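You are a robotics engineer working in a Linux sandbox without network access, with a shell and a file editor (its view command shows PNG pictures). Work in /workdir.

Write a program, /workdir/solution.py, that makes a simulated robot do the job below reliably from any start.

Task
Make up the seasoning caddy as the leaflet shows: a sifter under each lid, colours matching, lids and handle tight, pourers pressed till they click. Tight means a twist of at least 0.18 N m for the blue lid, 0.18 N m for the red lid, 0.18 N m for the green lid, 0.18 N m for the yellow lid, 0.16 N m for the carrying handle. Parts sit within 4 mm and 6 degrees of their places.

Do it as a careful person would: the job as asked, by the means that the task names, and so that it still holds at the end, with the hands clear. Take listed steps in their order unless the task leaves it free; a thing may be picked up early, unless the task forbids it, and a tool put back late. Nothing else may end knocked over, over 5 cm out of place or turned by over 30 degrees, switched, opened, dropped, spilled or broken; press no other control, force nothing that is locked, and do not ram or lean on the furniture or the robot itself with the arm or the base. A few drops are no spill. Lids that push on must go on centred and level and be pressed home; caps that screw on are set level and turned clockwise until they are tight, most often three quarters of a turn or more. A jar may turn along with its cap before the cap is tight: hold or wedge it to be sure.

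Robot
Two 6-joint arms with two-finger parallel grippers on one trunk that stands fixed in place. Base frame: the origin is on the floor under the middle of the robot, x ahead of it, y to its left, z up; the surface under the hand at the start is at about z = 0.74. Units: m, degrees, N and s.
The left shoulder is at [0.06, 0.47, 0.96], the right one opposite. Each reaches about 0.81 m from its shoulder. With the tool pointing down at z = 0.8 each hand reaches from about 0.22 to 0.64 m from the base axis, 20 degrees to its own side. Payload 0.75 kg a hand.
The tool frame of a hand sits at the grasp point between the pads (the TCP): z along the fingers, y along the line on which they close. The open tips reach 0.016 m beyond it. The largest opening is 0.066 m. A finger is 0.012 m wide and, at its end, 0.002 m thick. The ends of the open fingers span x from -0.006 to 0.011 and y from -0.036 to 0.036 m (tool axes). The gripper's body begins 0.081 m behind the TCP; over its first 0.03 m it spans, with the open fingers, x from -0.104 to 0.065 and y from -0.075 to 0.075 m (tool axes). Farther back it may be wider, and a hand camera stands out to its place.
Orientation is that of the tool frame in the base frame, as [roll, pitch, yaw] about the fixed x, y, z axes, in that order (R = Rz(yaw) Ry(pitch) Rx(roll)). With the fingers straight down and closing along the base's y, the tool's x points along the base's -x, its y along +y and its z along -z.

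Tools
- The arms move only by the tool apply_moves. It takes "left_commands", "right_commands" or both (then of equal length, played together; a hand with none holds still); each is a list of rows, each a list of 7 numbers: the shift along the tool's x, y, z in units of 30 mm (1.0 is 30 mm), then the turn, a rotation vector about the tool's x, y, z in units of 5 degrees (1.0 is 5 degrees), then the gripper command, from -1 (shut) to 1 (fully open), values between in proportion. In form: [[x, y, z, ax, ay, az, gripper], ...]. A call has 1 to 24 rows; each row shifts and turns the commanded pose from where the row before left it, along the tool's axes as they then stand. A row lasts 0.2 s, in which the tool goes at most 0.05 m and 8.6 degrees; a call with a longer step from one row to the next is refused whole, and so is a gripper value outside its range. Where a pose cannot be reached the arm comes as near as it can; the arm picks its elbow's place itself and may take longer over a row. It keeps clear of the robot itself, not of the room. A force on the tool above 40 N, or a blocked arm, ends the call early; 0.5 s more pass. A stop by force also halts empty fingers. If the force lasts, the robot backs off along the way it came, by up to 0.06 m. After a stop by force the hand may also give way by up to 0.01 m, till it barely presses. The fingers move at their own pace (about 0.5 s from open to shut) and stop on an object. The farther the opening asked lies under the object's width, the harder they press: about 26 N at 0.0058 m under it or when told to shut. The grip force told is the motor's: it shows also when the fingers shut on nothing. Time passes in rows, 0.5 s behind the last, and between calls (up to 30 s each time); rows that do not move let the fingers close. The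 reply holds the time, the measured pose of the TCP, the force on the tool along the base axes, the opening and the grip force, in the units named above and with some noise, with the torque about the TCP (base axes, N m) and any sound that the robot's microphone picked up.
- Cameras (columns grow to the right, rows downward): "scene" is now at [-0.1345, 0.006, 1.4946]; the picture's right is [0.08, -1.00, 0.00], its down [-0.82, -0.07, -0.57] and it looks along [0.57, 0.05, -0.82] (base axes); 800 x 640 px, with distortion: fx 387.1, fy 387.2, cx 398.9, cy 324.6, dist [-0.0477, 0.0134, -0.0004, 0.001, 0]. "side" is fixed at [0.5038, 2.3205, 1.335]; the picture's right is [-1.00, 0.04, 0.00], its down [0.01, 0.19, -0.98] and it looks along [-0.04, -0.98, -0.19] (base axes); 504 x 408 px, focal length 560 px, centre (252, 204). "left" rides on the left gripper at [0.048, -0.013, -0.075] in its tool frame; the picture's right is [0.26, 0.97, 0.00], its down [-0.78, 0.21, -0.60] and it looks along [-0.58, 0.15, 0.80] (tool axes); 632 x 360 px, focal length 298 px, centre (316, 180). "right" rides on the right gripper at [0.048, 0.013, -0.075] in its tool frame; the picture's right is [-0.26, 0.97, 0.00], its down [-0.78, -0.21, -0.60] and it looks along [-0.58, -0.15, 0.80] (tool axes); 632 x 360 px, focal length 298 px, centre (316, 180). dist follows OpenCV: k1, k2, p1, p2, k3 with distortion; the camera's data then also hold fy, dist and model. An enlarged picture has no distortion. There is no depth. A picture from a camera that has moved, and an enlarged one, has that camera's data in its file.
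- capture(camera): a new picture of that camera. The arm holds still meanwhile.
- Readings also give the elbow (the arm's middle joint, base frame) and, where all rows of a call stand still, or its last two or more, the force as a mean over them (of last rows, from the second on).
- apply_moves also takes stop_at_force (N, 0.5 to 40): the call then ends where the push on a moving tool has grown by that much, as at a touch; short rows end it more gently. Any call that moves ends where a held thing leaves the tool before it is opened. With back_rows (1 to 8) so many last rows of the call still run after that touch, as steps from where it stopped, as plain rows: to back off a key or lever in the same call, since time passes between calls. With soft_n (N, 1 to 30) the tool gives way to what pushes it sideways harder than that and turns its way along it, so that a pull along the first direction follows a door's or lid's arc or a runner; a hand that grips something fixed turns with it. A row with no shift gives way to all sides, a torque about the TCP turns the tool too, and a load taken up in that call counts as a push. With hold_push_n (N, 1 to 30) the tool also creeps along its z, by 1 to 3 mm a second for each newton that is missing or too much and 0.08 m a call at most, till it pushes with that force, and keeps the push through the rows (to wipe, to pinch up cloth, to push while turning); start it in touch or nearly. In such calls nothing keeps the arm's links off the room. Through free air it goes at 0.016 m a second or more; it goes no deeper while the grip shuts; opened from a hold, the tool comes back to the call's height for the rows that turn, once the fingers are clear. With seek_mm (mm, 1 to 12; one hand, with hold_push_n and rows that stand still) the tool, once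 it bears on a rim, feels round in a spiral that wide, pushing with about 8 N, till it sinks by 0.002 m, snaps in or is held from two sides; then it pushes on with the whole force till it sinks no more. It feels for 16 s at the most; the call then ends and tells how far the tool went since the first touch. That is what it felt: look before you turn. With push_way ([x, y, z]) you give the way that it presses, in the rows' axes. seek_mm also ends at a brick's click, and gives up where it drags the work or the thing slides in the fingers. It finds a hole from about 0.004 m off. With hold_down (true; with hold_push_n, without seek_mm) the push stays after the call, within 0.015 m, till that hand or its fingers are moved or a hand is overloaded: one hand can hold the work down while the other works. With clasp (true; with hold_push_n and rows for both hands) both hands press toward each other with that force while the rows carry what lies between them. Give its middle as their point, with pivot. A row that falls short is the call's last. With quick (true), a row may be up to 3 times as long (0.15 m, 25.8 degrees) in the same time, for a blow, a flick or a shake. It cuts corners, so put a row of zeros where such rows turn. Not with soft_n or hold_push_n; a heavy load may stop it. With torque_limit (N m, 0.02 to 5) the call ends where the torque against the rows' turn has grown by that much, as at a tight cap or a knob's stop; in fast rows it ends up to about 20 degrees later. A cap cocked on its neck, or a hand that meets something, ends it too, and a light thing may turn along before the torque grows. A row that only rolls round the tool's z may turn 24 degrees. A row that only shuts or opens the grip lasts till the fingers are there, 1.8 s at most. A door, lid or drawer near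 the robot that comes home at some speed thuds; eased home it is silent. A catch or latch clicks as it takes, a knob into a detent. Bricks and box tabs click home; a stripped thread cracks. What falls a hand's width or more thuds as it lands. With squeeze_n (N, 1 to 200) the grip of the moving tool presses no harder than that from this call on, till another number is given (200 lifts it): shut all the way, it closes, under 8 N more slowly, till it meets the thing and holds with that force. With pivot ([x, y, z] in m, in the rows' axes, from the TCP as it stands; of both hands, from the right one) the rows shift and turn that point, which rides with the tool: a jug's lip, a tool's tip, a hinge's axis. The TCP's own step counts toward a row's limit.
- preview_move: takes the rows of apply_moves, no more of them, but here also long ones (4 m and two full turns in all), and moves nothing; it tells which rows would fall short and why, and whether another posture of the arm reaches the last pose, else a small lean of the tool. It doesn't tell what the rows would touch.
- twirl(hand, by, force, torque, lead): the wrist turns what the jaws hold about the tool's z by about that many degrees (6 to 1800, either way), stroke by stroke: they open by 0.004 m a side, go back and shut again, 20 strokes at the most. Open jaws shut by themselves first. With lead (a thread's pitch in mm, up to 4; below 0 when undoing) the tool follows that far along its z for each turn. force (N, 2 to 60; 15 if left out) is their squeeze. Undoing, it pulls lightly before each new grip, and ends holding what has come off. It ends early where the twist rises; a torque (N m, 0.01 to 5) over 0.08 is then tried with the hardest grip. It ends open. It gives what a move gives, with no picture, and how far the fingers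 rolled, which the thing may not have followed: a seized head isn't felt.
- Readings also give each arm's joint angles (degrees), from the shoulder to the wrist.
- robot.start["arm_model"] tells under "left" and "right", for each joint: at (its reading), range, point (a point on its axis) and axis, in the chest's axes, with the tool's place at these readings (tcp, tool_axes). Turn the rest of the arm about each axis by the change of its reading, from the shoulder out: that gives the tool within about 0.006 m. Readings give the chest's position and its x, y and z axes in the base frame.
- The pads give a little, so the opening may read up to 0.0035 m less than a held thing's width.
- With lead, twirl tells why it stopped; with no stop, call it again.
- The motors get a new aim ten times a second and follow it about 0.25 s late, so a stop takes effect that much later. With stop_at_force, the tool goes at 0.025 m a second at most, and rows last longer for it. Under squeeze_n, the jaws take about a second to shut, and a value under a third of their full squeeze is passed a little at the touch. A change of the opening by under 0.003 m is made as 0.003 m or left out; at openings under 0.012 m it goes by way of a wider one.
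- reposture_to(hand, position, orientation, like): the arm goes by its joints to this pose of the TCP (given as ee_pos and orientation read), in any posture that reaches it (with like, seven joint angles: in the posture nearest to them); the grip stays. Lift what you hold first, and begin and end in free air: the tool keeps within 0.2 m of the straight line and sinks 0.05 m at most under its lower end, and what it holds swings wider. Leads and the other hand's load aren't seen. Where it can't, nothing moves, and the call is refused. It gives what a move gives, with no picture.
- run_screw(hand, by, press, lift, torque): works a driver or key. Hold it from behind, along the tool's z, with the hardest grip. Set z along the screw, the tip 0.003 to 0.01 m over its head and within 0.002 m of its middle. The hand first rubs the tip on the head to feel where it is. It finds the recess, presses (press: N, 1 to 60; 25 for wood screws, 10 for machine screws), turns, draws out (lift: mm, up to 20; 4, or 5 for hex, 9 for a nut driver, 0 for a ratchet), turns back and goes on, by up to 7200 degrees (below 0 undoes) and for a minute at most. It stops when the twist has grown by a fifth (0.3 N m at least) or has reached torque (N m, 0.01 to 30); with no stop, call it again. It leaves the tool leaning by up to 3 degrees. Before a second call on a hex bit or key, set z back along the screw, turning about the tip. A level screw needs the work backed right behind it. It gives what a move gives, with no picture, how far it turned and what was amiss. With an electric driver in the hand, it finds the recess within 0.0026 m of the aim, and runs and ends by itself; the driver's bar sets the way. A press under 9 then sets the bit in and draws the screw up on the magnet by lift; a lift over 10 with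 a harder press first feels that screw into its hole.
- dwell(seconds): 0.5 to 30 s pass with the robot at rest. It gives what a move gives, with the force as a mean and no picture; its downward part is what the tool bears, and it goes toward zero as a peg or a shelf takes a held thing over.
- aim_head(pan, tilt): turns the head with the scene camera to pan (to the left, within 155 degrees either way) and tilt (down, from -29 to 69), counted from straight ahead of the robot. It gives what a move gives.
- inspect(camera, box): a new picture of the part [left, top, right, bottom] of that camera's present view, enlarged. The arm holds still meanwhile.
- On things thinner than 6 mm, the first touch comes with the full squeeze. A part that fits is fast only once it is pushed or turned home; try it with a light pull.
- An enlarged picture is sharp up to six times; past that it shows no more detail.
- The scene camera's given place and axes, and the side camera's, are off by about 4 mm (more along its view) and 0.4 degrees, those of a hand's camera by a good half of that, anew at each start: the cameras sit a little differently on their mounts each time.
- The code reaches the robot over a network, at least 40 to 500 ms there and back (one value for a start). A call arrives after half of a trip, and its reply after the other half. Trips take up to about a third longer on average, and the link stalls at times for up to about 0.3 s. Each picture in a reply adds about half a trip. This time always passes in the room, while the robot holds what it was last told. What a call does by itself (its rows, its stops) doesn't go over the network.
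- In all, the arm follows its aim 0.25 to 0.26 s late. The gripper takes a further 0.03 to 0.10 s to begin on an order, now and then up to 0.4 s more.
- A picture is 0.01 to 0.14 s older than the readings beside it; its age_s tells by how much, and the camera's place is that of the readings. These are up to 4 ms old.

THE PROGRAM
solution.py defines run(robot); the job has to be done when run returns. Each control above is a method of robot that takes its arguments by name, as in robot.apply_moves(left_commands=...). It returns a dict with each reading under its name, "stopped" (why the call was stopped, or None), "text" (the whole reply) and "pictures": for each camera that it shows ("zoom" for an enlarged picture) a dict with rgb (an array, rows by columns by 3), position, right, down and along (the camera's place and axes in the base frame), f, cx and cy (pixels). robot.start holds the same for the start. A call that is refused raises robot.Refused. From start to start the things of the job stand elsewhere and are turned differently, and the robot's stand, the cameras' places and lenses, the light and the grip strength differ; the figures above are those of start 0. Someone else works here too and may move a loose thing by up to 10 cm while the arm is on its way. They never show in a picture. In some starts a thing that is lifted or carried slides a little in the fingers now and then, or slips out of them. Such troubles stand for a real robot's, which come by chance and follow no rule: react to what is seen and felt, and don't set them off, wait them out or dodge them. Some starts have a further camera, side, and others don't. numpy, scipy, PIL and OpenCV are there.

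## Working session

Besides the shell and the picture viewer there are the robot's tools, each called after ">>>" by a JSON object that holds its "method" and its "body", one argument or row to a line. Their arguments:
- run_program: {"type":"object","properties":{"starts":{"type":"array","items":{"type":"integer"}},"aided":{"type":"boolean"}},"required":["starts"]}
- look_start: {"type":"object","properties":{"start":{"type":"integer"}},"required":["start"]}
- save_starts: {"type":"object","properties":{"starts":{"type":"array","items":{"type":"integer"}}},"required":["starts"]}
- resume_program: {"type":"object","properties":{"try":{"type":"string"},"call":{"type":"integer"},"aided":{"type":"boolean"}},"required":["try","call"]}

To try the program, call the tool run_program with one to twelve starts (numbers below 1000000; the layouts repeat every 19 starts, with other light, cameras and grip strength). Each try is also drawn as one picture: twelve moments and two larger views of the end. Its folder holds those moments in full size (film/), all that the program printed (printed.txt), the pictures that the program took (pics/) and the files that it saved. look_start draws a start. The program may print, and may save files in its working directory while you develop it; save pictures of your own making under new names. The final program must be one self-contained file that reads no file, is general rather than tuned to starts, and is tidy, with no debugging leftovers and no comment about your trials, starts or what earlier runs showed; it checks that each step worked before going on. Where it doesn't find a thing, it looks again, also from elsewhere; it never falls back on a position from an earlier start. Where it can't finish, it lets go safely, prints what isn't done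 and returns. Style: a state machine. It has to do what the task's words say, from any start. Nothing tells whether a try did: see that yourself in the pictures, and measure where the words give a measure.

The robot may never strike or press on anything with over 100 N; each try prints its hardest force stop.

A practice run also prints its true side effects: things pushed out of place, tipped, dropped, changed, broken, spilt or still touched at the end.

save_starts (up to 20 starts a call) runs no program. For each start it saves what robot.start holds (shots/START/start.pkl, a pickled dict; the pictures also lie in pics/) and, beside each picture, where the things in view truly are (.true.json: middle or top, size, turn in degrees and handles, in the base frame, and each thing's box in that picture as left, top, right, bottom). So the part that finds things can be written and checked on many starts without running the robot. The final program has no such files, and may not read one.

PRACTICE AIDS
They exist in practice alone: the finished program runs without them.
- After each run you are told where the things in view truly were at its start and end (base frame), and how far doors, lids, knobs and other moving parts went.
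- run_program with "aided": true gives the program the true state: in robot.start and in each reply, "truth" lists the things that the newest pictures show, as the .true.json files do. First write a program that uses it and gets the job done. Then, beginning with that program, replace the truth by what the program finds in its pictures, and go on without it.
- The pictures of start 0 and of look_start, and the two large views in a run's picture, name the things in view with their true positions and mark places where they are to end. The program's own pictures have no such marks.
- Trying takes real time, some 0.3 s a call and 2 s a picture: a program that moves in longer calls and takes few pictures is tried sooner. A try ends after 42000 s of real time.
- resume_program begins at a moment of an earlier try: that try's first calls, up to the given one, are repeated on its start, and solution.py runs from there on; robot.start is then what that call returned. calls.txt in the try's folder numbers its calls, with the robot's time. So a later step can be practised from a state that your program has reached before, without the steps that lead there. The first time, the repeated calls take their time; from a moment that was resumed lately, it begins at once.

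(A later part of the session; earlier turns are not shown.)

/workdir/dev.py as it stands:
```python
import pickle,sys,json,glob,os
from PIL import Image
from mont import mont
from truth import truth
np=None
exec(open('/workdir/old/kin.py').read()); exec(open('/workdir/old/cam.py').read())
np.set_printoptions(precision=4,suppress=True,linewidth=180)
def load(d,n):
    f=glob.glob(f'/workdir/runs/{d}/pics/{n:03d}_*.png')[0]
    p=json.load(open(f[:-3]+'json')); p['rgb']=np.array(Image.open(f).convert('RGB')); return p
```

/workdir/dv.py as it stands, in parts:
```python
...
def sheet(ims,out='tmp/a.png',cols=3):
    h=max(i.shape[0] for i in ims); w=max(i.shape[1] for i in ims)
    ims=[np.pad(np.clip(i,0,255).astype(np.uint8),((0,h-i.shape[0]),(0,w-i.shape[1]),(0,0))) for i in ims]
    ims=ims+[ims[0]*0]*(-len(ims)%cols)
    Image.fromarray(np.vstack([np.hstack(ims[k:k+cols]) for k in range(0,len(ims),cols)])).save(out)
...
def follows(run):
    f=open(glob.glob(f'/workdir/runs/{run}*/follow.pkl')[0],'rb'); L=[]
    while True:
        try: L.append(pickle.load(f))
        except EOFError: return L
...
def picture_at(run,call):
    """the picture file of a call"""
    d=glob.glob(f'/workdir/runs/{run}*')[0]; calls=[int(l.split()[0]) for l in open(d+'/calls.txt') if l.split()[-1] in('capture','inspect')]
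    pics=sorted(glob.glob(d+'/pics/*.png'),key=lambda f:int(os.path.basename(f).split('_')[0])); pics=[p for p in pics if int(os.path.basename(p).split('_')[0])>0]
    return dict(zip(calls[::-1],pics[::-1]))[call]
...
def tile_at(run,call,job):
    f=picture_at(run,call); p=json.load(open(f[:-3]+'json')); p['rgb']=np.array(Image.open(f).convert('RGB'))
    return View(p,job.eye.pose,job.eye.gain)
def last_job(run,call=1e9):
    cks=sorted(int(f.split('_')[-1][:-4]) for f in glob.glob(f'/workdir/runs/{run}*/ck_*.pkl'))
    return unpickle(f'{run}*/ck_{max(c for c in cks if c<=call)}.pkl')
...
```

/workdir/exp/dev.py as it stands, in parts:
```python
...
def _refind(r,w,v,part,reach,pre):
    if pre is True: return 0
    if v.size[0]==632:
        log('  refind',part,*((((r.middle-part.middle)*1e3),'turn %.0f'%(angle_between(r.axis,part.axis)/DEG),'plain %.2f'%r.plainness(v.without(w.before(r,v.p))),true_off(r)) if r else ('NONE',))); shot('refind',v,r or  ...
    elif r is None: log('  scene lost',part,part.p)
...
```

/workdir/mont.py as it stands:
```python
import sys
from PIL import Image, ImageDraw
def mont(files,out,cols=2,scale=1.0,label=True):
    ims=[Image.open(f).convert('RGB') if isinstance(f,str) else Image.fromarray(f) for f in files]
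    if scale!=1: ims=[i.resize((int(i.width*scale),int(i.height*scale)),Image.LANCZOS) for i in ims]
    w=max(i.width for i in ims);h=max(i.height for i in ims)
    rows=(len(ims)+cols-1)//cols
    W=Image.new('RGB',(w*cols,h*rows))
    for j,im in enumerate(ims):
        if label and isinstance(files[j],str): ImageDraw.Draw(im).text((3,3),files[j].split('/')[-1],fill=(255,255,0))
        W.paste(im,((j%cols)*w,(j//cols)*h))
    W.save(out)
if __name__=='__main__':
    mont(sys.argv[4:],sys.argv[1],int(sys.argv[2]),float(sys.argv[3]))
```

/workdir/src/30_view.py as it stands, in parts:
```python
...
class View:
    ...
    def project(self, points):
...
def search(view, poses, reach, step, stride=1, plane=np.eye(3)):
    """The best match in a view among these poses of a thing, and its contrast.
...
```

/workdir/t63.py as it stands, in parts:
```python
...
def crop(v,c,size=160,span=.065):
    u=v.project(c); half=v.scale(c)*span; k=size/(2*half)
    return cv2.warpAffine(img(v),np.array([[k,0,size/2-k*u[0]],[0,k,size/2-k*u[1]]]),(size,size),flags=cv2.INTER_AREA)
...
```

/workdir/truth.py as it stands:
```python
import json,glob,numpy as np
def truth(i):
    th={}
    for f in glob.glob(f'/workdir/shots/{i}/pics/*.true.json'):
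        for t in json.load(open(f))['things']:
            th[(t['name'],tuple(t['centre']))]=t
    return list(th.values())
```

```bash
cd /workdir; cat > dr.py <<'EOF'
import sys,re,glob
for d in sorted(glob.glob(f'runs/{sys.argv[1]}*')):
    print('==',d); line=''
    for l in open(d+'/dev.log'):
        n=l.split()[0][1:]
        if 'DROP' in l: line+=n+' '
        elif 'LANDED' in l: m=re.search(r'\[([-\d., ]+)\] (\d+)$',l.strip()); c=[float(x) for x in m[1].split(',')]; line+='L(%.0f %.0f %.0f t%s) '%(*[1e3*x for x in c],m[2])
        elif 'found Fallen' in l: line+='F '
        elif 'set down' in l: line+='>'+('lying' if 'lying' in l else 'up')+' '
        elif 'TROUBLE' in l and 'on purpose' not in l:
            t=l.strip().split('TROUBLE ')[1].split(); s='!'+t[0]+':'+' '.join(t[-4:])
            line+=('" ' if line.rstrip('" ').endswith(s) else s+' ')
        elif 'DONE' in l or 'GAVEUP' in l:
            name=l.split('DONE ' if 'DONE' in l else 'GAVEUP ')[1].split(' failures')[0].strip().replace('sifter on the','sifter')
            if 'GAVEUP' in l or '!' in line or 'F ' in line or len(sys.argv)>2: print(('ok  ' if 'DONE' in l else 'FAIL'),name,line[:330])
            line=''
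EOF
python3 dr.py 051
```

```text
== runs/051_start11
ok   red jar 127 L(387 278 763 t90) F >up 
ok   green jar 206 L(469 202 763 t90) F >up 
FAIL sifter red jar 375 L(422 -113 749 t180) !check:sit in its seat !place:go into its seat >up !place:go into its seat >up !place:go into its seat >up !place:go into its seat >up 
ok   sifter green jar 778 L(560 -427 745 t180) !place:go into its seat >up 
ok   blue lid 972 L(324 -46 764 t90) !check:sit in its seat F !relay:for the left hand F !relay:for the right hand F >lying >up 
FAIL red lid 1135 L(482 -24 763 t142) F !relay:hand can bring it " " " " 
ok   black cruet 1278 L(352 257 761 t91) F >up 
ok   orange cruet 1347 L(566 362 766 t90) F >up 
ok   orange pourer 1469 L(454 316 753 t87) !check:sit in its seat 
FAIL holder F !relay:hand can bring it " " " " " 
FAIL handle >up 1597 !relay:0.0 mm, not 14.0 !relay:hand can bring it " " " 
== runs/051_start17
ok   blue jar 79 L(268 6 786 t72) !check:sit in its seat F >up 
ok   red jar 179 L(410 325 779 t0) !fetch:it where it was 
ok   green jar 239 L(407 44 801 t0) F >up 
ok   yellow jar 313 L(496 251 767 t90) F >up !relay:for the left hand >up 
FAIL sifter yellow jar 544 L(528 -212 753 t25) F !relay:hand can bring it " " " " 
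ok   blue lid 597 L(293 -84 751 t180) !check:sit in its seat >lying >up 
FAIL black pourer 989 L(428 136 753 t103) !check:sit in its seat !relay:hand can bring it " " " 
ok   holder 1102 L(471 97 796 t0) !check:sit in its seat F >up 
== runs/051_start6
ok   blue jar 97 L(428 143 801 t0) !fetch:it where it was F >up 
ok   red jar 183 L(541 344 767 t90) L(445 389 779 t0) L(538 457 779 t0) F >lying >up 
ok   green jar 275 L(495 286 782 t11) F >up 
ok   yellow jar 348 L(538 348 767 t90) F >up 
FAIL sifter yellow jar 555 L(406 -168 755 t162) F >up !place:cannot reach its seat >up !place:go into its seat >up !place:left hand cannot reach >up !place:go into its seat >up !place:go into its seat !recover:place for the sifter " " 
== runs/051_start8
ok   blue jar 80 L(347 224 767 t90) F >lying !relay:now the measured one F >lying >up 
FAIL red jar 203 L(307 4 789 t90) !check:sit in its seat F !relay:hand can bring it " " " 
FAIL sifter yellow jar 430 L(402 -132 745 t0) !check:sit in its seat " F !relay:hand can bring it " " 
FAIL yellow lid 739 L(525 -204 751 t0) !check:sit in its seat !search:nowhere to be seen F >up F !relay:for the right hand F >up F >up !search:nowhere to be seen F >up !search:nowhere to be seen 
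ok   black cruet 1114 L(472 303 765 t91) F >up 
FAIL orange pourer !search:nowhere to be seen " " " " " 
FAIL holder 1551 L(664 386 755 t90) F !relay:for the left hand F >lying !relay:for the left hand F !relay:for the left hand F !relay:for the left hand F !relay:for the left hand 
ok   handle >up 1732 L(354 121 776 t103) !check:sit in its seat " >up 
```

```bash
cd /workdir && cat > t72.py <<'EOF'
from dv import *
from t63 import crop
import re
def tiles_after(run,call):
    d=glob.glob(f'runs/{run}*')[0]; calls=[int(l.split()[0]) for l in open(d+'/calls.txt') if l.split()[-1]=='inspect']
    job=last_job(run,call); return job,[tile_at(run,c,job) for c in calls if c>call][:2]
ims=[]
for run,call,c in (('051_start11',375,(422,-113,749)),('051_start11',778,(560,-427,745)),('051_start11',1135,(482,-24,763)),('051_start11',1560,(445,186,755)),('051_start17',544,(528,-212,753)),('051_start17',989,(428,136,753)),
                   ('051_start6',555,(406,-168,755)),('051_start8',203,(307,4,789)),('051_start8',430,(402,-132,745)),('051_start8',739,(525,-204,751)),('051_start8',1551,(664,386,755)),('051_start11',972,(324,-46,764))):
    job,vs=tiles_after(run,call); c=np.array(c)*1e-3
    v=max(vs,key=lambda v:-np.abs(v.project(c)-v.size/2).max()); im=np.ascontiguousarray(crop(v,c,240,.075)); cv2.putText(im,run[9:]+':%d'%call,(3,14),0,.5,(255,255,0),1); ims.append(im)
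for run,n in (('051_start11',0),):
    for f in sorted(glob.glob('runs/051_start11/v_0[34]*_refind.jpg'))[3:6]+sorted(glob.glob('runs/051_start6/v_0[56]*_refind.jpg'))[2:5]:
        im=np.array(Image.open(f))[60:300,196:436]; im=np.ascontiguousarray(im); cv2.putText(im,f[14:-11],(3,14),0,.5,(255,255,0),1); ims.append(im)
sheet(ims,cols=6)
EOF
python3 t72.py
```

```text
(no output)
```

View /workdir/tmp/a.png

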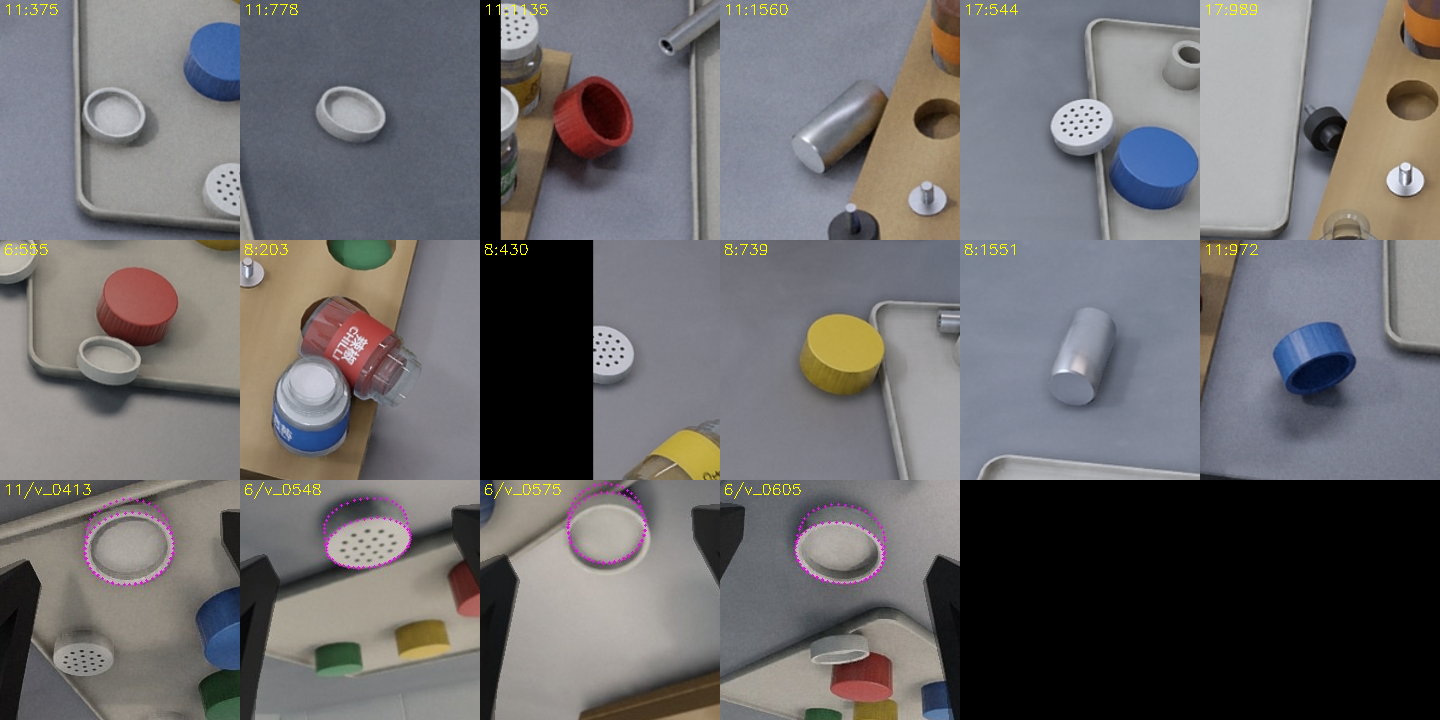

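```bash
cd /workdir && wc -l src/* && cat src/00_head* src/10_geom* src/20_arm*
```

```text
    25 src/00_head.py
    93 src/10_geom.py
   243 src/20_arm.py
   246 src/30_view.py
   139 src/40_caddy.py
   278 src/45_parts.py
   307 src/50_hand.py
   143 src/55_world.py
   360 src/60_plan.py
   149 src/70_eye.py
   498 src/80_job.py
  2481 total
"""Makes up the seasoning caddy in the order of its leaflet.

Lengths are in metres and angles in radians unless a name says otherwise.
"""
import contextlib
import copy
import functools
import itertools
from collections import Counter, namedtuple

import cv2
import numpy as np
from scipy.sparse import csgraph, csr_matrix
from scipy.spatial import cKDTree
from scipy.spatial.transform import Rotation

DEG = np.pi / 180
UP = np.array([0.0, 0.0, 1.0])
TABLE = 0.74


class Trouble(Exception):
    """A step did not work out; the message says what was seen or felt."""


# ---------------------------------------------------------------- geometry

def rot_x(a):
    c, s = np.cos(a), np.sin(a)
    return np.array([[1.0, 0, 0], [0, c, -s], [0, s, c]])


def rot_y(a):
    c, s = np.cos(a), np.sin(a)
    return np.array([[c, 0, s], [0, 1.0, 0], [-s, 0, c]])


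def rot_z(a):
    c, s = np.cos(a), np.sin(a)
    return np.array([[c, -s, 0], [s, c, 0], [0, 0, 1.0]])


def rot(vector):
    return cv2.Rodrigues(np.asarray(vector, float))[0]


def rot_vector(R):
    return Rotation.from_matrix(R).as_rotvec()


def norm(v):
    return np.linalg.norm(v, axis=-1)


def unit(v):
    v = np.asarray(v, float)
    return v / np.maximum(norm(v), 1e-12)[..., None]


def wrap(a):
    return (a + np.pi) % (2 * np.pi) - np.pi


def bearing(v):
    return np.arctan2(v[1], v[0])


def heading(a):
    """Level unit vectors at the bearings a."""
    a = np.asarray(a, float)
    return np.stack([np.cos(a), np.sin(a), 0 * a], -1)


def at_height(p, z):
    return np.array([p[0], p[1], z])


def between(a, b):
    """The smallest rotation that turns direction a into direction b."""
    axis = np.cross(a, b)
    return rot(unit(axis) * np.arctan2(norm(axis), np.dot(a, b)))


def angle_between(a, b):
    return np.arctan2(norm(np.cross(a, b)), np.dot(a, b))


def alike(a, b):
    """Whether two sets of axes are less than 30 degrees apart."""
    return np.trace(a @ b.T) > 1 + 2 * np.cos(30 * DEG)


def hand_axes(yaw, tilt=0.0):
    """Fingers down and leaning by tilt toward the bearing yaw, the hand's camera on the other side."""
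    return rot_z(yaw) @ rot_y(np.pi - tilt)


def gauss_newton(residual, x, steps=3, scale=None):
    """Least squares; with scale, its first residuals are weighted down beyond that size.

    residual(x) returns (measured residuals, prior residuals). Returns x and its information matrix.
    """
    x = np.array(x, float)
    for _ in range(steps):
        data, prior = residual(x)
        r = np.concatenate([data, prior])
        J = np.stack([(np.concatenate(residual(x + 1e-6 * e)) - r) / 1e-6 for e in np.eye(len(x))], 1)
        step = np.zeros(len(x))
        for _ in range(4 if scale else 1):
            w = np.ones(len(r))
            if scale:
                w[:len(data)] = 1 / (1 + ((r + J @ step)[:len(data)] / scale) ** 2)
            info = J.T @ (J * w[:, None]) + 1e-9 * np.eye(len(x))
            step = -np.linalg.solve(info, J.T @ (w * r))
        x += step
    return x, info


# ---------------------------------------------------------------- arms

UPPER_ARM = np.array([0.05955, 0.0, 0.3])
FOREARM = 0.3
TOOL = 0.1996
OPEN = 0.066
# The readings hold only while the elbow stays well bent.
JOINT_LOW = np.array([-170, -100, 35, -150, -100, -171]) * DEG
JOINT_HIGH = np.array([170, 69, 165, 150, 121, 171]) * DEG
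LEAST_BEND = 10 * DEG
WRIST_DOWN, WRIST_UP = np.array([[0, 0, 0, 0, 1.0, 0], [0, 0, 0, 0, -1.0, 0]])
STIFFNESS = np.array([70.0, 146.0, 140.0, 25.0, 35.0, 18.0])
FRICTION_PLAY = np.array([0.22, 0.70, 0.42, 0.12, 0.18, 0.35]) * DEG
STILL = np.array([0.04, 0.05, 0.08, 0.1, 0.1, 0.2]) * DEG
# Calibration: five joint offsets, shift and turn of the base, shift and turn of the camera.
CALIBRATION_SPREAD = np.concatenate([np.array([1, 1, 5, 4, 4]) * DEG, [0.01] * 3, np.array([0.5, 0.5, 2]) * DEG,
                                     [0.003] * 3, [0.3 * DEG] * 3])


def chain(q):
    """TCP, tool axes, joint points and joint axes, from the shoulder, for the joint angles q."""
    waist = rot_z(q[0])
    upper = waist @ rot_y(q[1])
    fore = upper @ rot_y(q[2])
    elbow = upper @ UPPER_ARM
    wrist = elbow + FOREARM * fore[:, 2]
    rolled = fore @ rot_z(q[3])
    R = rolled @ rot_y(q[4]) @ rot_z(q[5])
    points = np.array([0 * elbow, 0 * elbow, elbow, wrist, wrist, wrist])
    axes = np.array([UP, waist[:, 1], waist[:, 1], fore[:, 2], rolled[:, 1], R[:, 2]])
    return wrist + TOOL * R[:, 2], R, points, axes


def inverse(p, R, near):
    """Joint angles for a pose from the shoulder, with the wrist bent and rolled as in near; None if out of reach."""
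    wrist = p - TOOL * R[:, 2]
    upper, bend = norm(UPPER_ARM), np.arctan2(UPPER_ARM[0], UPPER_ARM[2])
    c = (wrist @ wrist - upper ** 2 - FOREARM ** 2) / (2 * upper * FOREARM)
    if abs(c) > 1:
        return None
    e = np.arccos(c)
    waist = bearing(wrist)
    shoulder = (np.arctan2(norm(wrist[:2]), wrist[2]) - bend
                - np.arctan2(FOREARM * np.sin(e), upper + FOREARM * np.cos(e)))
    M = (rot_z(waist) @ rot_y(shoulder + e + bend)).T @ R
    way = 1.0 if near[4] > 0 else -1.0
    return np.array([waist, shoulder, e + bend, np.arctan2(way * M[1, 2], way * M[0, 2]),
                     way * np.arccos(np.clip(M[2, 2], -1, 1)),
                     near[5] + wrap(np.arctan2(way * M[2, 1], -way * M[2, 0]) - near[5])])


def wrench_torques(q, force, torque=(0, 0, 0)):
    """The joint torques with which the tool exerts this force and torque at the TCP."""
    p, _, points, axes = chain(q)
    return np.cross(axes, p - points) @ np.asarray(force, float) + axes @ np.asarray(torque, float)


def sag(q):
    """How far each motor's aim must lead its joint to bear the arm's weight."""
    _, R, points, axes = chain(q)
    upper, fore, tool = (axes @ np.cross(v, 9.81 * UP) for v in (points[2], points[3] - points[2], R[:, 2]))
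    return np.array([0, 0.2 * upper[1] + 0.225 * fore[1] - 0.2, 0.2 * fore[2], 0.07 * tool[3], 0.025 * tool[4], 0]) * DEG


class Arm:
    """One arm: its calibrated kinematics, and moves that make up for its soft, rubbing joints."""

    def __init__(self, robot, name):
        self.robot, self.name = robot, name
        self.side = 1.0 if name == "right" else -1.0
        model = robot.start["arm_model"][name]
        self.shoulder = np.array(robot.start["chest position"]) + model["point"][1]
        self.calibration = np.zeros(len(CALIBRATION_SPREAD))
        self.lens = np.array([0.0477, 0.0126 * self.side, -0.0752])
        along = unit([-0.5769, -0.1528 * self.side, 0.8024])
        right = unit(np.cross(along, -UP))
        self.lens_axes = np.stack([right, np.cross(along, right), along], 1) * [-1, -1, 1]
        self.opening = OPEN
        self.heard_click = False
        self.play = np.stack([0 * FRICTION_PLAY, FRICTION_PLAY], 1)
        self.play_spread = np.tile(np.eye(2) * (0.12 * DEG) ** 2, (6, 1, 1))
        self.read(robot.start)
        self.aim = self.q + sag(self.q)

    # -- kinematics

    def read(self, reply):
        get = lambda key: np.array(reply[f"{self.name}_{key}"], float)
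        angles = get("joint angles")[[0, 1, 3, 4, 5, 6]] * DEG * [self.side, 1, 1, self.side, 1, self.side]
        # The TCP's reading is finer than the rounded joint readings, so it sharpens them.
        p, _, points, axes = chain(angles)
        J = np.cross(axes, p - points).T
        self.q = angles + J.T @ np.linalg.solve(J @ J.T + 0.01 * np.eye(3), get("ee_pos") - self.shoulder - p)
        self.width, self.grip_force = float(get("grip_width")), float(get("grip_force"))
        self.force, self.torque = get("force"), get("ft_torque")
        self.heard_click |= "snap" in reply["text"]

    def pose(self, q=None, calibration=None):
        """Where the TCP truly is at the joint readings q, and its axes."""
        c = self.calibration if calibration is None else calibration
        p, R = chain((self.q if q is None else q) + np.r_[0, c[:5]])[:2]
        base = rot(c[8:11])
        return self.shoulder + c[5:8] + base @ p, base @ R

    def mount(self, calibration=None):
        """The camera's place and axes in the tool frame."""
        c = self.calibration if calibration is None else calibration
        return self.lens + c[11:14], self.lens_axes @ rot(c[14:17])

    def camera(self, q=None, calibration=None):
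        p, R = self.pose(q, calibration)
        lens, axes = self.mount(calibration)
        return p + R @ lens, R @ axes

    def solve(self, p, R, near=WRIST_DOWN, margin=0.0):
        """The joint readings that put the TCP truly at this pose, the wrist as in near; or None."""
        c = self.calibration
        base = rot(c[8:11])
        q = inverse(base.T @ (p - self.shoulder - c[5:8]), base.T @ R, near + np.r_[0, c[:5]])
        if q is None:
            return None
        q -= np.r_[0, c[:5]]
        within = np.all(q > JOINT_LOW + margin) and np.all(q < JOINT_HIGH - margin)
        return q if within and abs(q[4]) > LEAST_BEND + margin else None

    def path(self, poses, start=None):
        """Joint readings along a list of poses, or None if one is out of reach."""
        qs = [self.q if start is None else start]
        for p, R in poses:
            qs.append(self.solve(p, R, qs[-1]))
            if qs[-1] is None:
                return None
        return qs[1:]

    # -- moves

    def lead(self, q, force=(0, 0, 0), torque=(0, 0, 0)):
        """How far the aims lead the joints, friction apart, when the tool exerts this force and torque."""
        return sag(q) + wrench_torques(q, force, torque) / STIFFNESS

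    def send(self, aims, openings=None, **options):
        """Runs the motors' aims through these joint angles, a row each."""
        rows, ends = [], []
        last = self.aim
        for k, aim in enumerate(aims):
            (p0, R0), (p1, R1) = chain(last)[:2], chain(aim)[:2]
            turn = max(norm(rot_vector(R0.T @ R1)), np.abs(aim - last).max() / 2)
            parts = int(max(1, np.ceil(norm(p1 - p0) / 0.045), np.ceil(turn / (8 * DEG))))
            if openings is not None:
                self.opening = openings[k]
            for q in np.linspace(last, aim, parts + 1)[1:]:
                p1, R1 = chain(q)[:2]
                rows.append([*(R0.T @ (p1 - p0) / 0.03), *(rot_vector(R0.T @ R1) / (5 * DEG)),
                             np.clip(2 * self.opening / OPEN - 1, -1, 1)])
                ends.append(q)
                p0, R0 = p1, R1
            last = aim
        for k in range(0, len(rows), 24):
            commands = {f"{self.name}_commands": np.array(rows[k:k + 24]).tolist()}
            reply = self.robot.apply_moves(**commands, **options)
            self.read(reply)
            self.aim = ends[k:k + 24][-1]
            if reply["stopped"]:
                self.find_aim()
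                return reply["stopped"]
            if "leant on" in reply["text"]:
                return "it leant on something"
        return None

    def find_aim(self):
        """Works out the motors' aims from the force reading, after a call was cut short."""
        _, _, points, axes = chain(self.q)
        torques = np.r_[np.cross(axes[:3], points[3] - points[:3]) @ self.force, axes[3:] @ self.torque]
        self.aim = self.q + sag(self.q) - torques / STIFFNESS

    def follow(self, qs, force=(0, 0, 0), torque=(0, 0, 0), free=True, **options):
        """Moves through the joint readings qs, a row each. Returns why it was stopped, or None."""
        aims, first, last = [], self.q, self.q
            ahead = qs[min(k + 1, len(qs) - 1)] - last
            moving = np.abs(ahead) > STILL
            way = np.sign(ahead) * moving if k == 0 else np.where(moving, np.sign(ahead), way)
            aims.append(q + self.lead(q, force, torque) + self.play[:, 0] + way * self.play[:, 1])
            last = np.where(moving, q, last)
        stopped = self.send(aims, **options)
        if free and not stopped:
            self.learn_play(way * (way * (self.q - first) > 0.12 * DEG))
        return stopped

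    def learn_play(self, way):
        """Learns from the joints that have just slid how far their aims must lead: a bias, and friction."""
        self.play_spread[:, 0, 0] += (0.05 * DEG) ** 2
        for j in np.nonzero(way)[0]:
            h, spread = np.array([1.0, way[j]]), self.play_spread[j]
            surprise = (self.aim - self.q - self.lead(self.q))[j] - h @ self.play[j]
            gain = spread @ h / (h @ spread @ h + (0.15 * DEG) ** 2)
            self.play[j] += gain * np.clip(surprise, -0.5 * DEG, 0.5 * DEG)
            self.play_spread[j] = spread - np.outer(gain, h @ spread)

    def line(self, p, R=None, step=0.03, turn=6 * DEG):
        """Joint readings along a straight, eased move to this pose, or None."""
        p0, R0 = self.pose()
        vector = np.zeros(3) if R is None else rot_vector(R @ R0.T)
        count = int(max(1, np.ceil(1.3 * norm(p - p0) / step), np.ceil(1.3 * norm(vector) / turn)))
        return self.path([(p0 + s * (p - p0), rot(s * vector) @ R0) for s in eased(count)])

    def sparing_waist(self, q, point):
        """Joint readings that put a point of the tool where q does, but spare the waist a step too fine for it."""
        step = q[0] - self.q[0]
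        if abs(step) > 0.4 * DEG:
            return q
        _, _, points, axes = chain(q)
        J = np.vstack([np.cross(axes, point - self.shoulder - points).T, 0.05 * axes.T])
        return q + step * np.r_[-1, np.linalg.lstsq(J[:, 1:], J[:, 0], rcond=None)[0]]

    def swing(self, q):
        """Goes to the joint readings q by the joints, through free air."""
        return self.follow(joint_steps(self.q, q))

    def restart(self, q):
        """Goes to q by an absolute order, after which the motors' aims are known exactly."""
        aim = q + self.lead(q)
        p, R = chain(aim)[:2]
        like = np.insert(aim * [self.side, 1, 1, self.side, 1, self.side], 2, 0) / DEG
        self.read(self.robot.reposture_to(
            hand=self.name, position=(p + self.shoulder).tolist(), like=like.tolist(),
            orientation=Rotation.from_matrix(R).as_euler("xyz", degrees=True).tolist()))
        self.aim = aim

    def grip(self, opening, **options):
        return self.send([self.aim], [opening], **options)


def eased(count):
    """Shares of a move after each of its rows, slower at both ends."""
    s = np.linspace(0, 1, count + 1)[1:]
    return s - 0.6 * np.sin(2 * np.pi * s) / (2 * np.pi) if count > 2 else s


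def joint_steps(a, b):
    """Joint readings along an eased move from a to b, a row each."""
    rows = max(norm(chain(b)[0] - chain(a)[0]) / 0.027, np.abs(b - a).max() / (5 * DEG))
    return [a + s * (b - a) for s in eased(int(np.ceil(rows)))]
```

```bash
cd /workdir && cat src/45_parts*
```

```text
# ---------------------------------------------------------------- parts

def profile(*corners):
    """The outline of a turned piece from its foot up, given as (radius, height) in mm."""
    return 0.001 * np.array(corners, float).T


# The room that each kind of part takes up.
BULK = {
    "jar": profile((23, 0), (23, 52), (18.5, 56), (18.5, 70)),
    "cruet": profile((22, 0), (22, 72), (12, 90), (12, 104)),
    "holder": profile((15, 0), (15, 61)),
    "sifter": profile((18.7, 0), (18.7, 10)),
    "lid": profile((23.3, 0), (23.3, 22.6)),
    "pourer": profile((7, 0), (7, 8.9), (13, 9), (13, 20), (11, 22), (4, 22.1), (2.5, 40)),
    "handle": profile((7, 0), (7, 117.9), (9, 118), (17, 124), (17, 142), (13, 146)),
    "sleeve": profile((11.5, 0), (11.5, 23)),
    "stud": profile((11, 0), (11, 2), (4, 2.1), (4, 17)),
}
# The pieces of it that a camera makes out, with their colour (None: the part's own).
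LOOKS = {
    "jar": [(None, profile((23.3, 19.8), (23.3, 45.9)))],
    "cruet": [(None, profile((22.3, 23.6), (22.3, 49.8)))],
    "holder": [("steel", profile((15, 0), (15, 57))), ("steel", profile((13, 60.5), (0, 60.5))),
               ("black", profile((3, 60.6), (0, 60.6)))],
    "sifter": [(None, profile((18.5, 9.8), (0, 9.8))), ("steel", profile((0, 0), (18.7, 0), (18.7, 9.8), (0, 9.8)))],
    "lid": [(None, profile((0, 0), (23.3, 0), (23.3, 22.6), (0, 22.6))), ("steel", profile((22.8, 22.6), (0, 22.6)))],
    "pourer": [(None, profile((0, 0), (5.5, 0), (7, 1.5), (7, 9), (13, 9), (13, 20))),
               ("steel", profile((4, 22), (2.5, 40), (0, 40))), ("steel", profile((13, 20), (11, 22), (0, 22))),
               ("steel", profile((0, 0), (5.5, 0), (7, 1.5), (7, 9)))],
    "handle": [(None, profile((9, 118), (17, 124), (17, 142), (13, 146), (0, 146))),
               ("steel", profile((0, 0), (7, 0), (7, 118))), ("steel", profile((13, 146), (0, 146)))],
}
# Further pieces by which a fallen part's foot is told from its top.
ENDS = {
    "jar": [("steel", profile((0, 0), (23, 0), (23, 52), (18.5, 56), (18.5, 65), (16, 70), (0, 70)))],
    "cruet": [("steel", profile((0, 0), (22, 0), (22, 72), (10, 88), (10, 104), (0, 104)))],
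    "lid": [("steel", profile((0, 0), (19.3, 0))), ("steel", profile((0, 0), (22.8, 0)))],
}
# The kinds that may rest on their sides.
LYING = ("pourer", "handle")
# The contrast from which a part counts as seen, and from which it does in the hand.
PLAIN, FAINT = 0.42, 0.36
# The match from which a part counts as found; grey ones have more look-alikes.
SURE = {"jar": 0.55, "cruet": 0.56, "lid": 0.55, "handle": 0.55, "holder": 0.62, "pourer": 0.66, "sifter": 0.7}
# The evidence from which a part counts as found fallen.
AMPLE = 8


class Part(Outlined):
    """A turned part: where the middle of its foot is, and its axis from there to its top."""
    fallen = False

    def __init__(self, kind, colour, p=(0, 0, 0), axis=UP):
        self.kind, self.colour = kind, colour
        self.p, self.axis = np.array(p, float), unit(axis)
        self.radius, self.height = BULK[kind].max(1)

    def __str__(self):
        return self.kind if self.colour in ("steel", "white", "wood") else f"{self.colour} {self.kind}"

    @property
    def middle(self):
        return self.at(self.height / 2)

    @property
    def mark(self):
        """The middle of the piece by which it is best made out."""
        return self.at(LOOKS[self.kind][0][1][1].mean())

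    @property
    def upright(self):
        return self.axis[2] > 0.7

    def oddness(self):
        """How unlikely it is to rest with this axis, from 0 to 1."""
        return 0.0 if self.upright else abs(self.axis[2])

    def at(self, height):
        return self.p + height * self.axis

    def posed(self, p, axis=UP, height=0.0):
        """The same part with this axis, and with the point at this height on it at p."""
        return type(self)(self.kind, self.colour, p - height * unit(axis), axis)

    def shifted(self, shift):
        return self.posed(self.p + shift, self.axis)

    def turned(self, R, height):
        """The same part turned about the point at this height on its axis."""
        return self.posed(self.at(height), R @ self.axis, height)

    def pointing(self, axis):
        """The same part turned about its mark to have this axis."""
        return self.posed(self.mark, axis, norm(self.mark - self.p))

    def laid(self, point, axis):
        """The same part with this axis, at rest on a floor with its mark over a point of it."""
        part = self.pointing(axis)
        return part.shifted(point - at_height(part.mark, part.rings()[..., 2].min()))

    def into(self, p, R):
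        """The same part in the frame at p with the axes R."""
        return self.posed((self.p - p) @ R, self.axis @ R)

    def out_of(self, p, R):
        """The same part, which is given in the frame at p with the axes R, in the base frame."""
        return self.posed(p + R @ self.p, R @ self.axis)

    def holds(self, points, shape, margin=0.0):
        """Whether points lie within a profile of the part, grown by a margin."""
        d = points - self.p
        z = d @ self.axis
        r = np.sqrt(np.maximum(np.sum(d * d, -1) - z * z, 0))
        return (r < np.interp(z, shape[1], shape[0]) + margin) & (z > shape[1, 0] - margin) & (z < shape[1, -1] + margin)

    def rings(self, step=1.0, count=16):
        """Rings of points on its surface, at each corner of its bulk and at most a step apart."""
        radii, heights = BULK[self.kind]
        z = np.union1d(heights, np.arange(0, self.height, step))
        ring = heading(np.arange(count) * 2 * np.pi / count) @ between(UP, self.axis).T
        return self.p + z[:, None, None] * self.axis + np.interp(z, heights, radii)[:, None, None] * ring

    def hide_in(self, view, grow=3):
        rings = self.rings()
        for pair in zip(rings, rings[1:]):
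            view.hide(np.vstack(pair), grow)

    def edges(self, eye):
        sight = eye - self.p
        height = sight @ self.axis
        u = unit(sight - height * self.axis)
        v, away = np.cross(self.axis, u), max(sight @ u, 1e-6)
        groups = []
        for colour, shape in LOOKS[self.kind] + (ENDS.get(self.kind, []) if self.fallen else []):
            rows = []
            r, z = shape
            dr, dz = unit(np.diff(shape).T).T
            for k in np.nonzero(r)[0]:
                angles = np.linspace(0, 2 * np.pi, int(12 + 1700 * r[k]), endpoint=False)
                out = np.outer(np.cos(angles), u) + np.outer(np.sin(angles), v)
                # A rim shows as an outline where just one of the faces that meet there faces the eye.
                below, above = ((dz[j] * (away * np.cos(angles) - r[k]) - dr[j] * (height - z[k])) / norm(sight)
                                if 0 <= j < len(dr) else -np.ones_like(angles) for j in (k - 1, k))
                least = 0.01 if 0 < k < len(dr) else 0.15
                for j, way, shown in ((k - 1, -1, (below > least) & (above < 0)), (k, 1, (above > least) & (below < 0))):
                    rows += [(self.at(z[k]) + r[k] * o, way * (dr[j] * o + dz[j] * self.axis), np.cross(self.axis, o))
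                             for o in out[shown]]
            for k in np.nonzero(dz > 0.1)[0]:
                slope = dr[k] / dz[k]
                c = (r[k] + slope * (height - z[k])) / away
                for o in [c * u + side * np.sqrt(1 - c * c) * v for side in (1, -1)] if abs(c) < 1 else []:
                    rows += [(self.at(z[k] + h) + (r[k] + slope * h) * o, -o, dr[k] * o + dz[k] * self.axis)
                             for h in np.arange(0.001, z[k + 1] - z[k], 0.0025 * norm(sight) / away)]
            if not rows:
                continue
            points, inward, along = np.array(rows).transpose(1, 0, 2)
            shown = np.ones(len(points), bool)
            if self.kind in LYING or self.fallen and len(r) > 5:
                to_eye = unit(eye - points)
                outward = unit(np.cross(to_eye, along))
                outward *= -np.sign(np.sum(outward * inward, 1))[:, None]
                run = np.arange(-0.04, 0.04, 0.001)
                rays = (points + 0.0008 * outward)[:, None] + to_eye[:, None] * run[:, None]
                whole = BULK[self.kind] if self.kind in LYING else shape
                shown = ~np.any(self.holds(rays, shape) | self.holds(rays, whole) & (run > 0), 1)
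            if shown.any():
                groups.append((points[shown], inward[shown], along[shown], colour or self.colour))
        return groups


class Fallen(Part):
    """A part that has been dropped or knocked over, and may lie any way."""
    fallen = True

    def oddness(self):
        return max(-self.axis[2], 0.0) if self.height > 2 * self.radius else 0.0


def width_at(part, height):
    return 2 * np.interp(height, *BULK[part.kind][::-1])


def fit_part(views, part, shift, lean, reaches=(0.003, 0.002, 0.001, 0.001)):
    """Fits a part's pose to its edges in some views.

    The columns of shift and lean span how far its middle is expected to be off and turned.
    Returns the part as fitted, and the share of its edges in sight that fit.
    """
    first, x = part, np.zeros(6)

    def moved(x):
        return first.posed(first.middle + shift @ x[:3], rot(lean @ x[3:]) @ first.axis, first.height / 2)

    for reach in reaches:
        sizes = [max(2.0, reach * view.scale(first.middle)) for view in views]
        traces = [part.trace(view, size) for view, size in zip(views, sizes)]

        def residual(x):
            now = moved(x)
            turn = between(part.axis, now.axis)
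            return np.concatenate([misfit(view, now.p + (t[0] - part.p) @ turn.T, *t[1:3]) * min(1.0, 3 / size)
                                   for view, t, size in zip(views, traces, sizes)]), x
        x = gauss_newton(residual, x, 2, 0.6)[0]
        fitting = np.sum(np.abs(residual(x)[0]) < 1.2)
        part = moved(x)
    return part, fitting / max(sum(t[3] for t in traces), 25)


def resting_poses(part, point, yaws):
    """Ways in which a part may rest with its thickest place over a point of the floor."""
    if part.fallen:
        tilts = np.array([0, 22, 45, 68, 112, 135, 158, 180]) * DEG
        tilted = [np.cos(tilt) * UP + np.sin(tilt) * heading(yaw) for tilt in tilts
                  for yaw in np.linspace(0, 2 * np.pi, 1 + int(16 * np.sin(tilt)), endpoint=False)]
        return [part.laid(point, axis) for axis in [*heading(yaws), *tilted]]
    if part.kind == "pourer":
        return [part.posed(point + part.radius * UP, heading(yaw), 0.015) for yaw in yaws] + [part.posed(point)]
    if part.kind == "handle":
        return [part.posed(point + part.radius * UP, heading(yaw) + 0.04 * UP, 0.133) for yaw in yaws]
    return [part.posed(point)]


def fit_resting(views, part, reaches=(0.003, 0.002, 0.001, 0.001)):
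    """Fits the pose of a part that is known to rest on a floor."""
    if part.fallen:
        return fit_part(views, part, 0.005 * np.eye(3), 8 * DEG * np.eye(3), (0.004, *reaches))
    if not part.upright:
        lean = np.stack([5 * DEG * UP, 3 * DEG * np.cross(part.axis, UP), 0 * UP], 1)
        return fit_part(views, part, np.diag([0.004, 0.004, 0.001]), lean, reaches)
    return fit_part(views, part, np.diag([0.004, 0.004, 0.0003]), np.zeros((3, 3)), reaches)


def refine_resting(view, part, reach, turns):
    """A resting part fitted to a view, within reach of this pose and, if it lies, turned by one of these angles."""
    starts, fits = [part], []
    if part.kind == "pourer" and not part.upright:
        # A pourer may rest tipped onto its spout or its plug, or be propped up by a tray's rim.
        starts = [part.posed(part.at(0.015), heading(bearing(part.axis)) + np.tan(tip * DEG) * UP, 0.015)
                  for tip in (0, -13, 13, -28, 31)]
    for start in starts:
        poses = [start] if start.upright else [start.turned(rot_z(turn), norm(start.mark - start.p)) for turn in turns]
        fits.append(fit_resting([view], search(view, poses, reach, 0.0015)[0])[0])
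    if part.fallen:
        fits.append(fit_resting([view], fits[0].pointing(-fits[0].axis))[0])
    return likeliest(view, fits)


def likeliest(view, poses):
    """Of some resting poses of a part, the one for which a view bears out most edges; an odd one needs more."""
    return max(filter(None, poses), key=lambda pose: pose.evidence(view) - 15 * pose.oddness(), default=None)


def find_resting(view, part, floor):
    """The pose that a view bears out best for a part that rests on one of these floor points; or None."""
    centre = floor.mean(0)
    shifts = floor - centre
    yaws = np.arange(0, 360, 6 if part.kind == "handle" else 20) * DEG
    poses = resting_poses(part, centre, yaws)
    scores = np.zeros((len(poses), len(shifts)))
    colour = blur(likeness(view.rgb, part.colour) * (1 - view.hidden), 0.002 * view.scale(centre))
    for k, pose in enumerate(poses):
        groups = pose.edges(view.p)
        for points, inward, *_ in groups[:1]:
            likely = sample(colour, view.project((points + 0.003 * inward)[::6] + shifts[:, None])).mean(1) > 0.2
            scores[k, likely] = pose.contrast(view, shifts[likely], 0.0025, 3)
        if part.fallen:
            # A pose that shows few edges matches more easily by chance.
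            scores[k] = (scores[k] - UNSEEN) * np.sqrt(sum(len(group[0]) for group in groups))
    fits, (count, least) = [], (20, 0) if part.fallen else (8, 0.6 * scores.max())
    while len(fits) < count and scores.max() > least:
        k, j = np.unravel_index(scores.argmax(), scores.shape)
        fits.append(refine_resting(view, poses[k].shifted(shifts[j]), 0.003, yaws[1] * np.array([-0.5, 0, 0.5])))
        similar = [pose.axis @ poses[k].axis > np.cos(25 * DEG) for pose in poses]
        scores[np.ix_(similar, norm(shifts - shifts[j]) < 0.008)] = 0
    return likeliest(view, fits)
```

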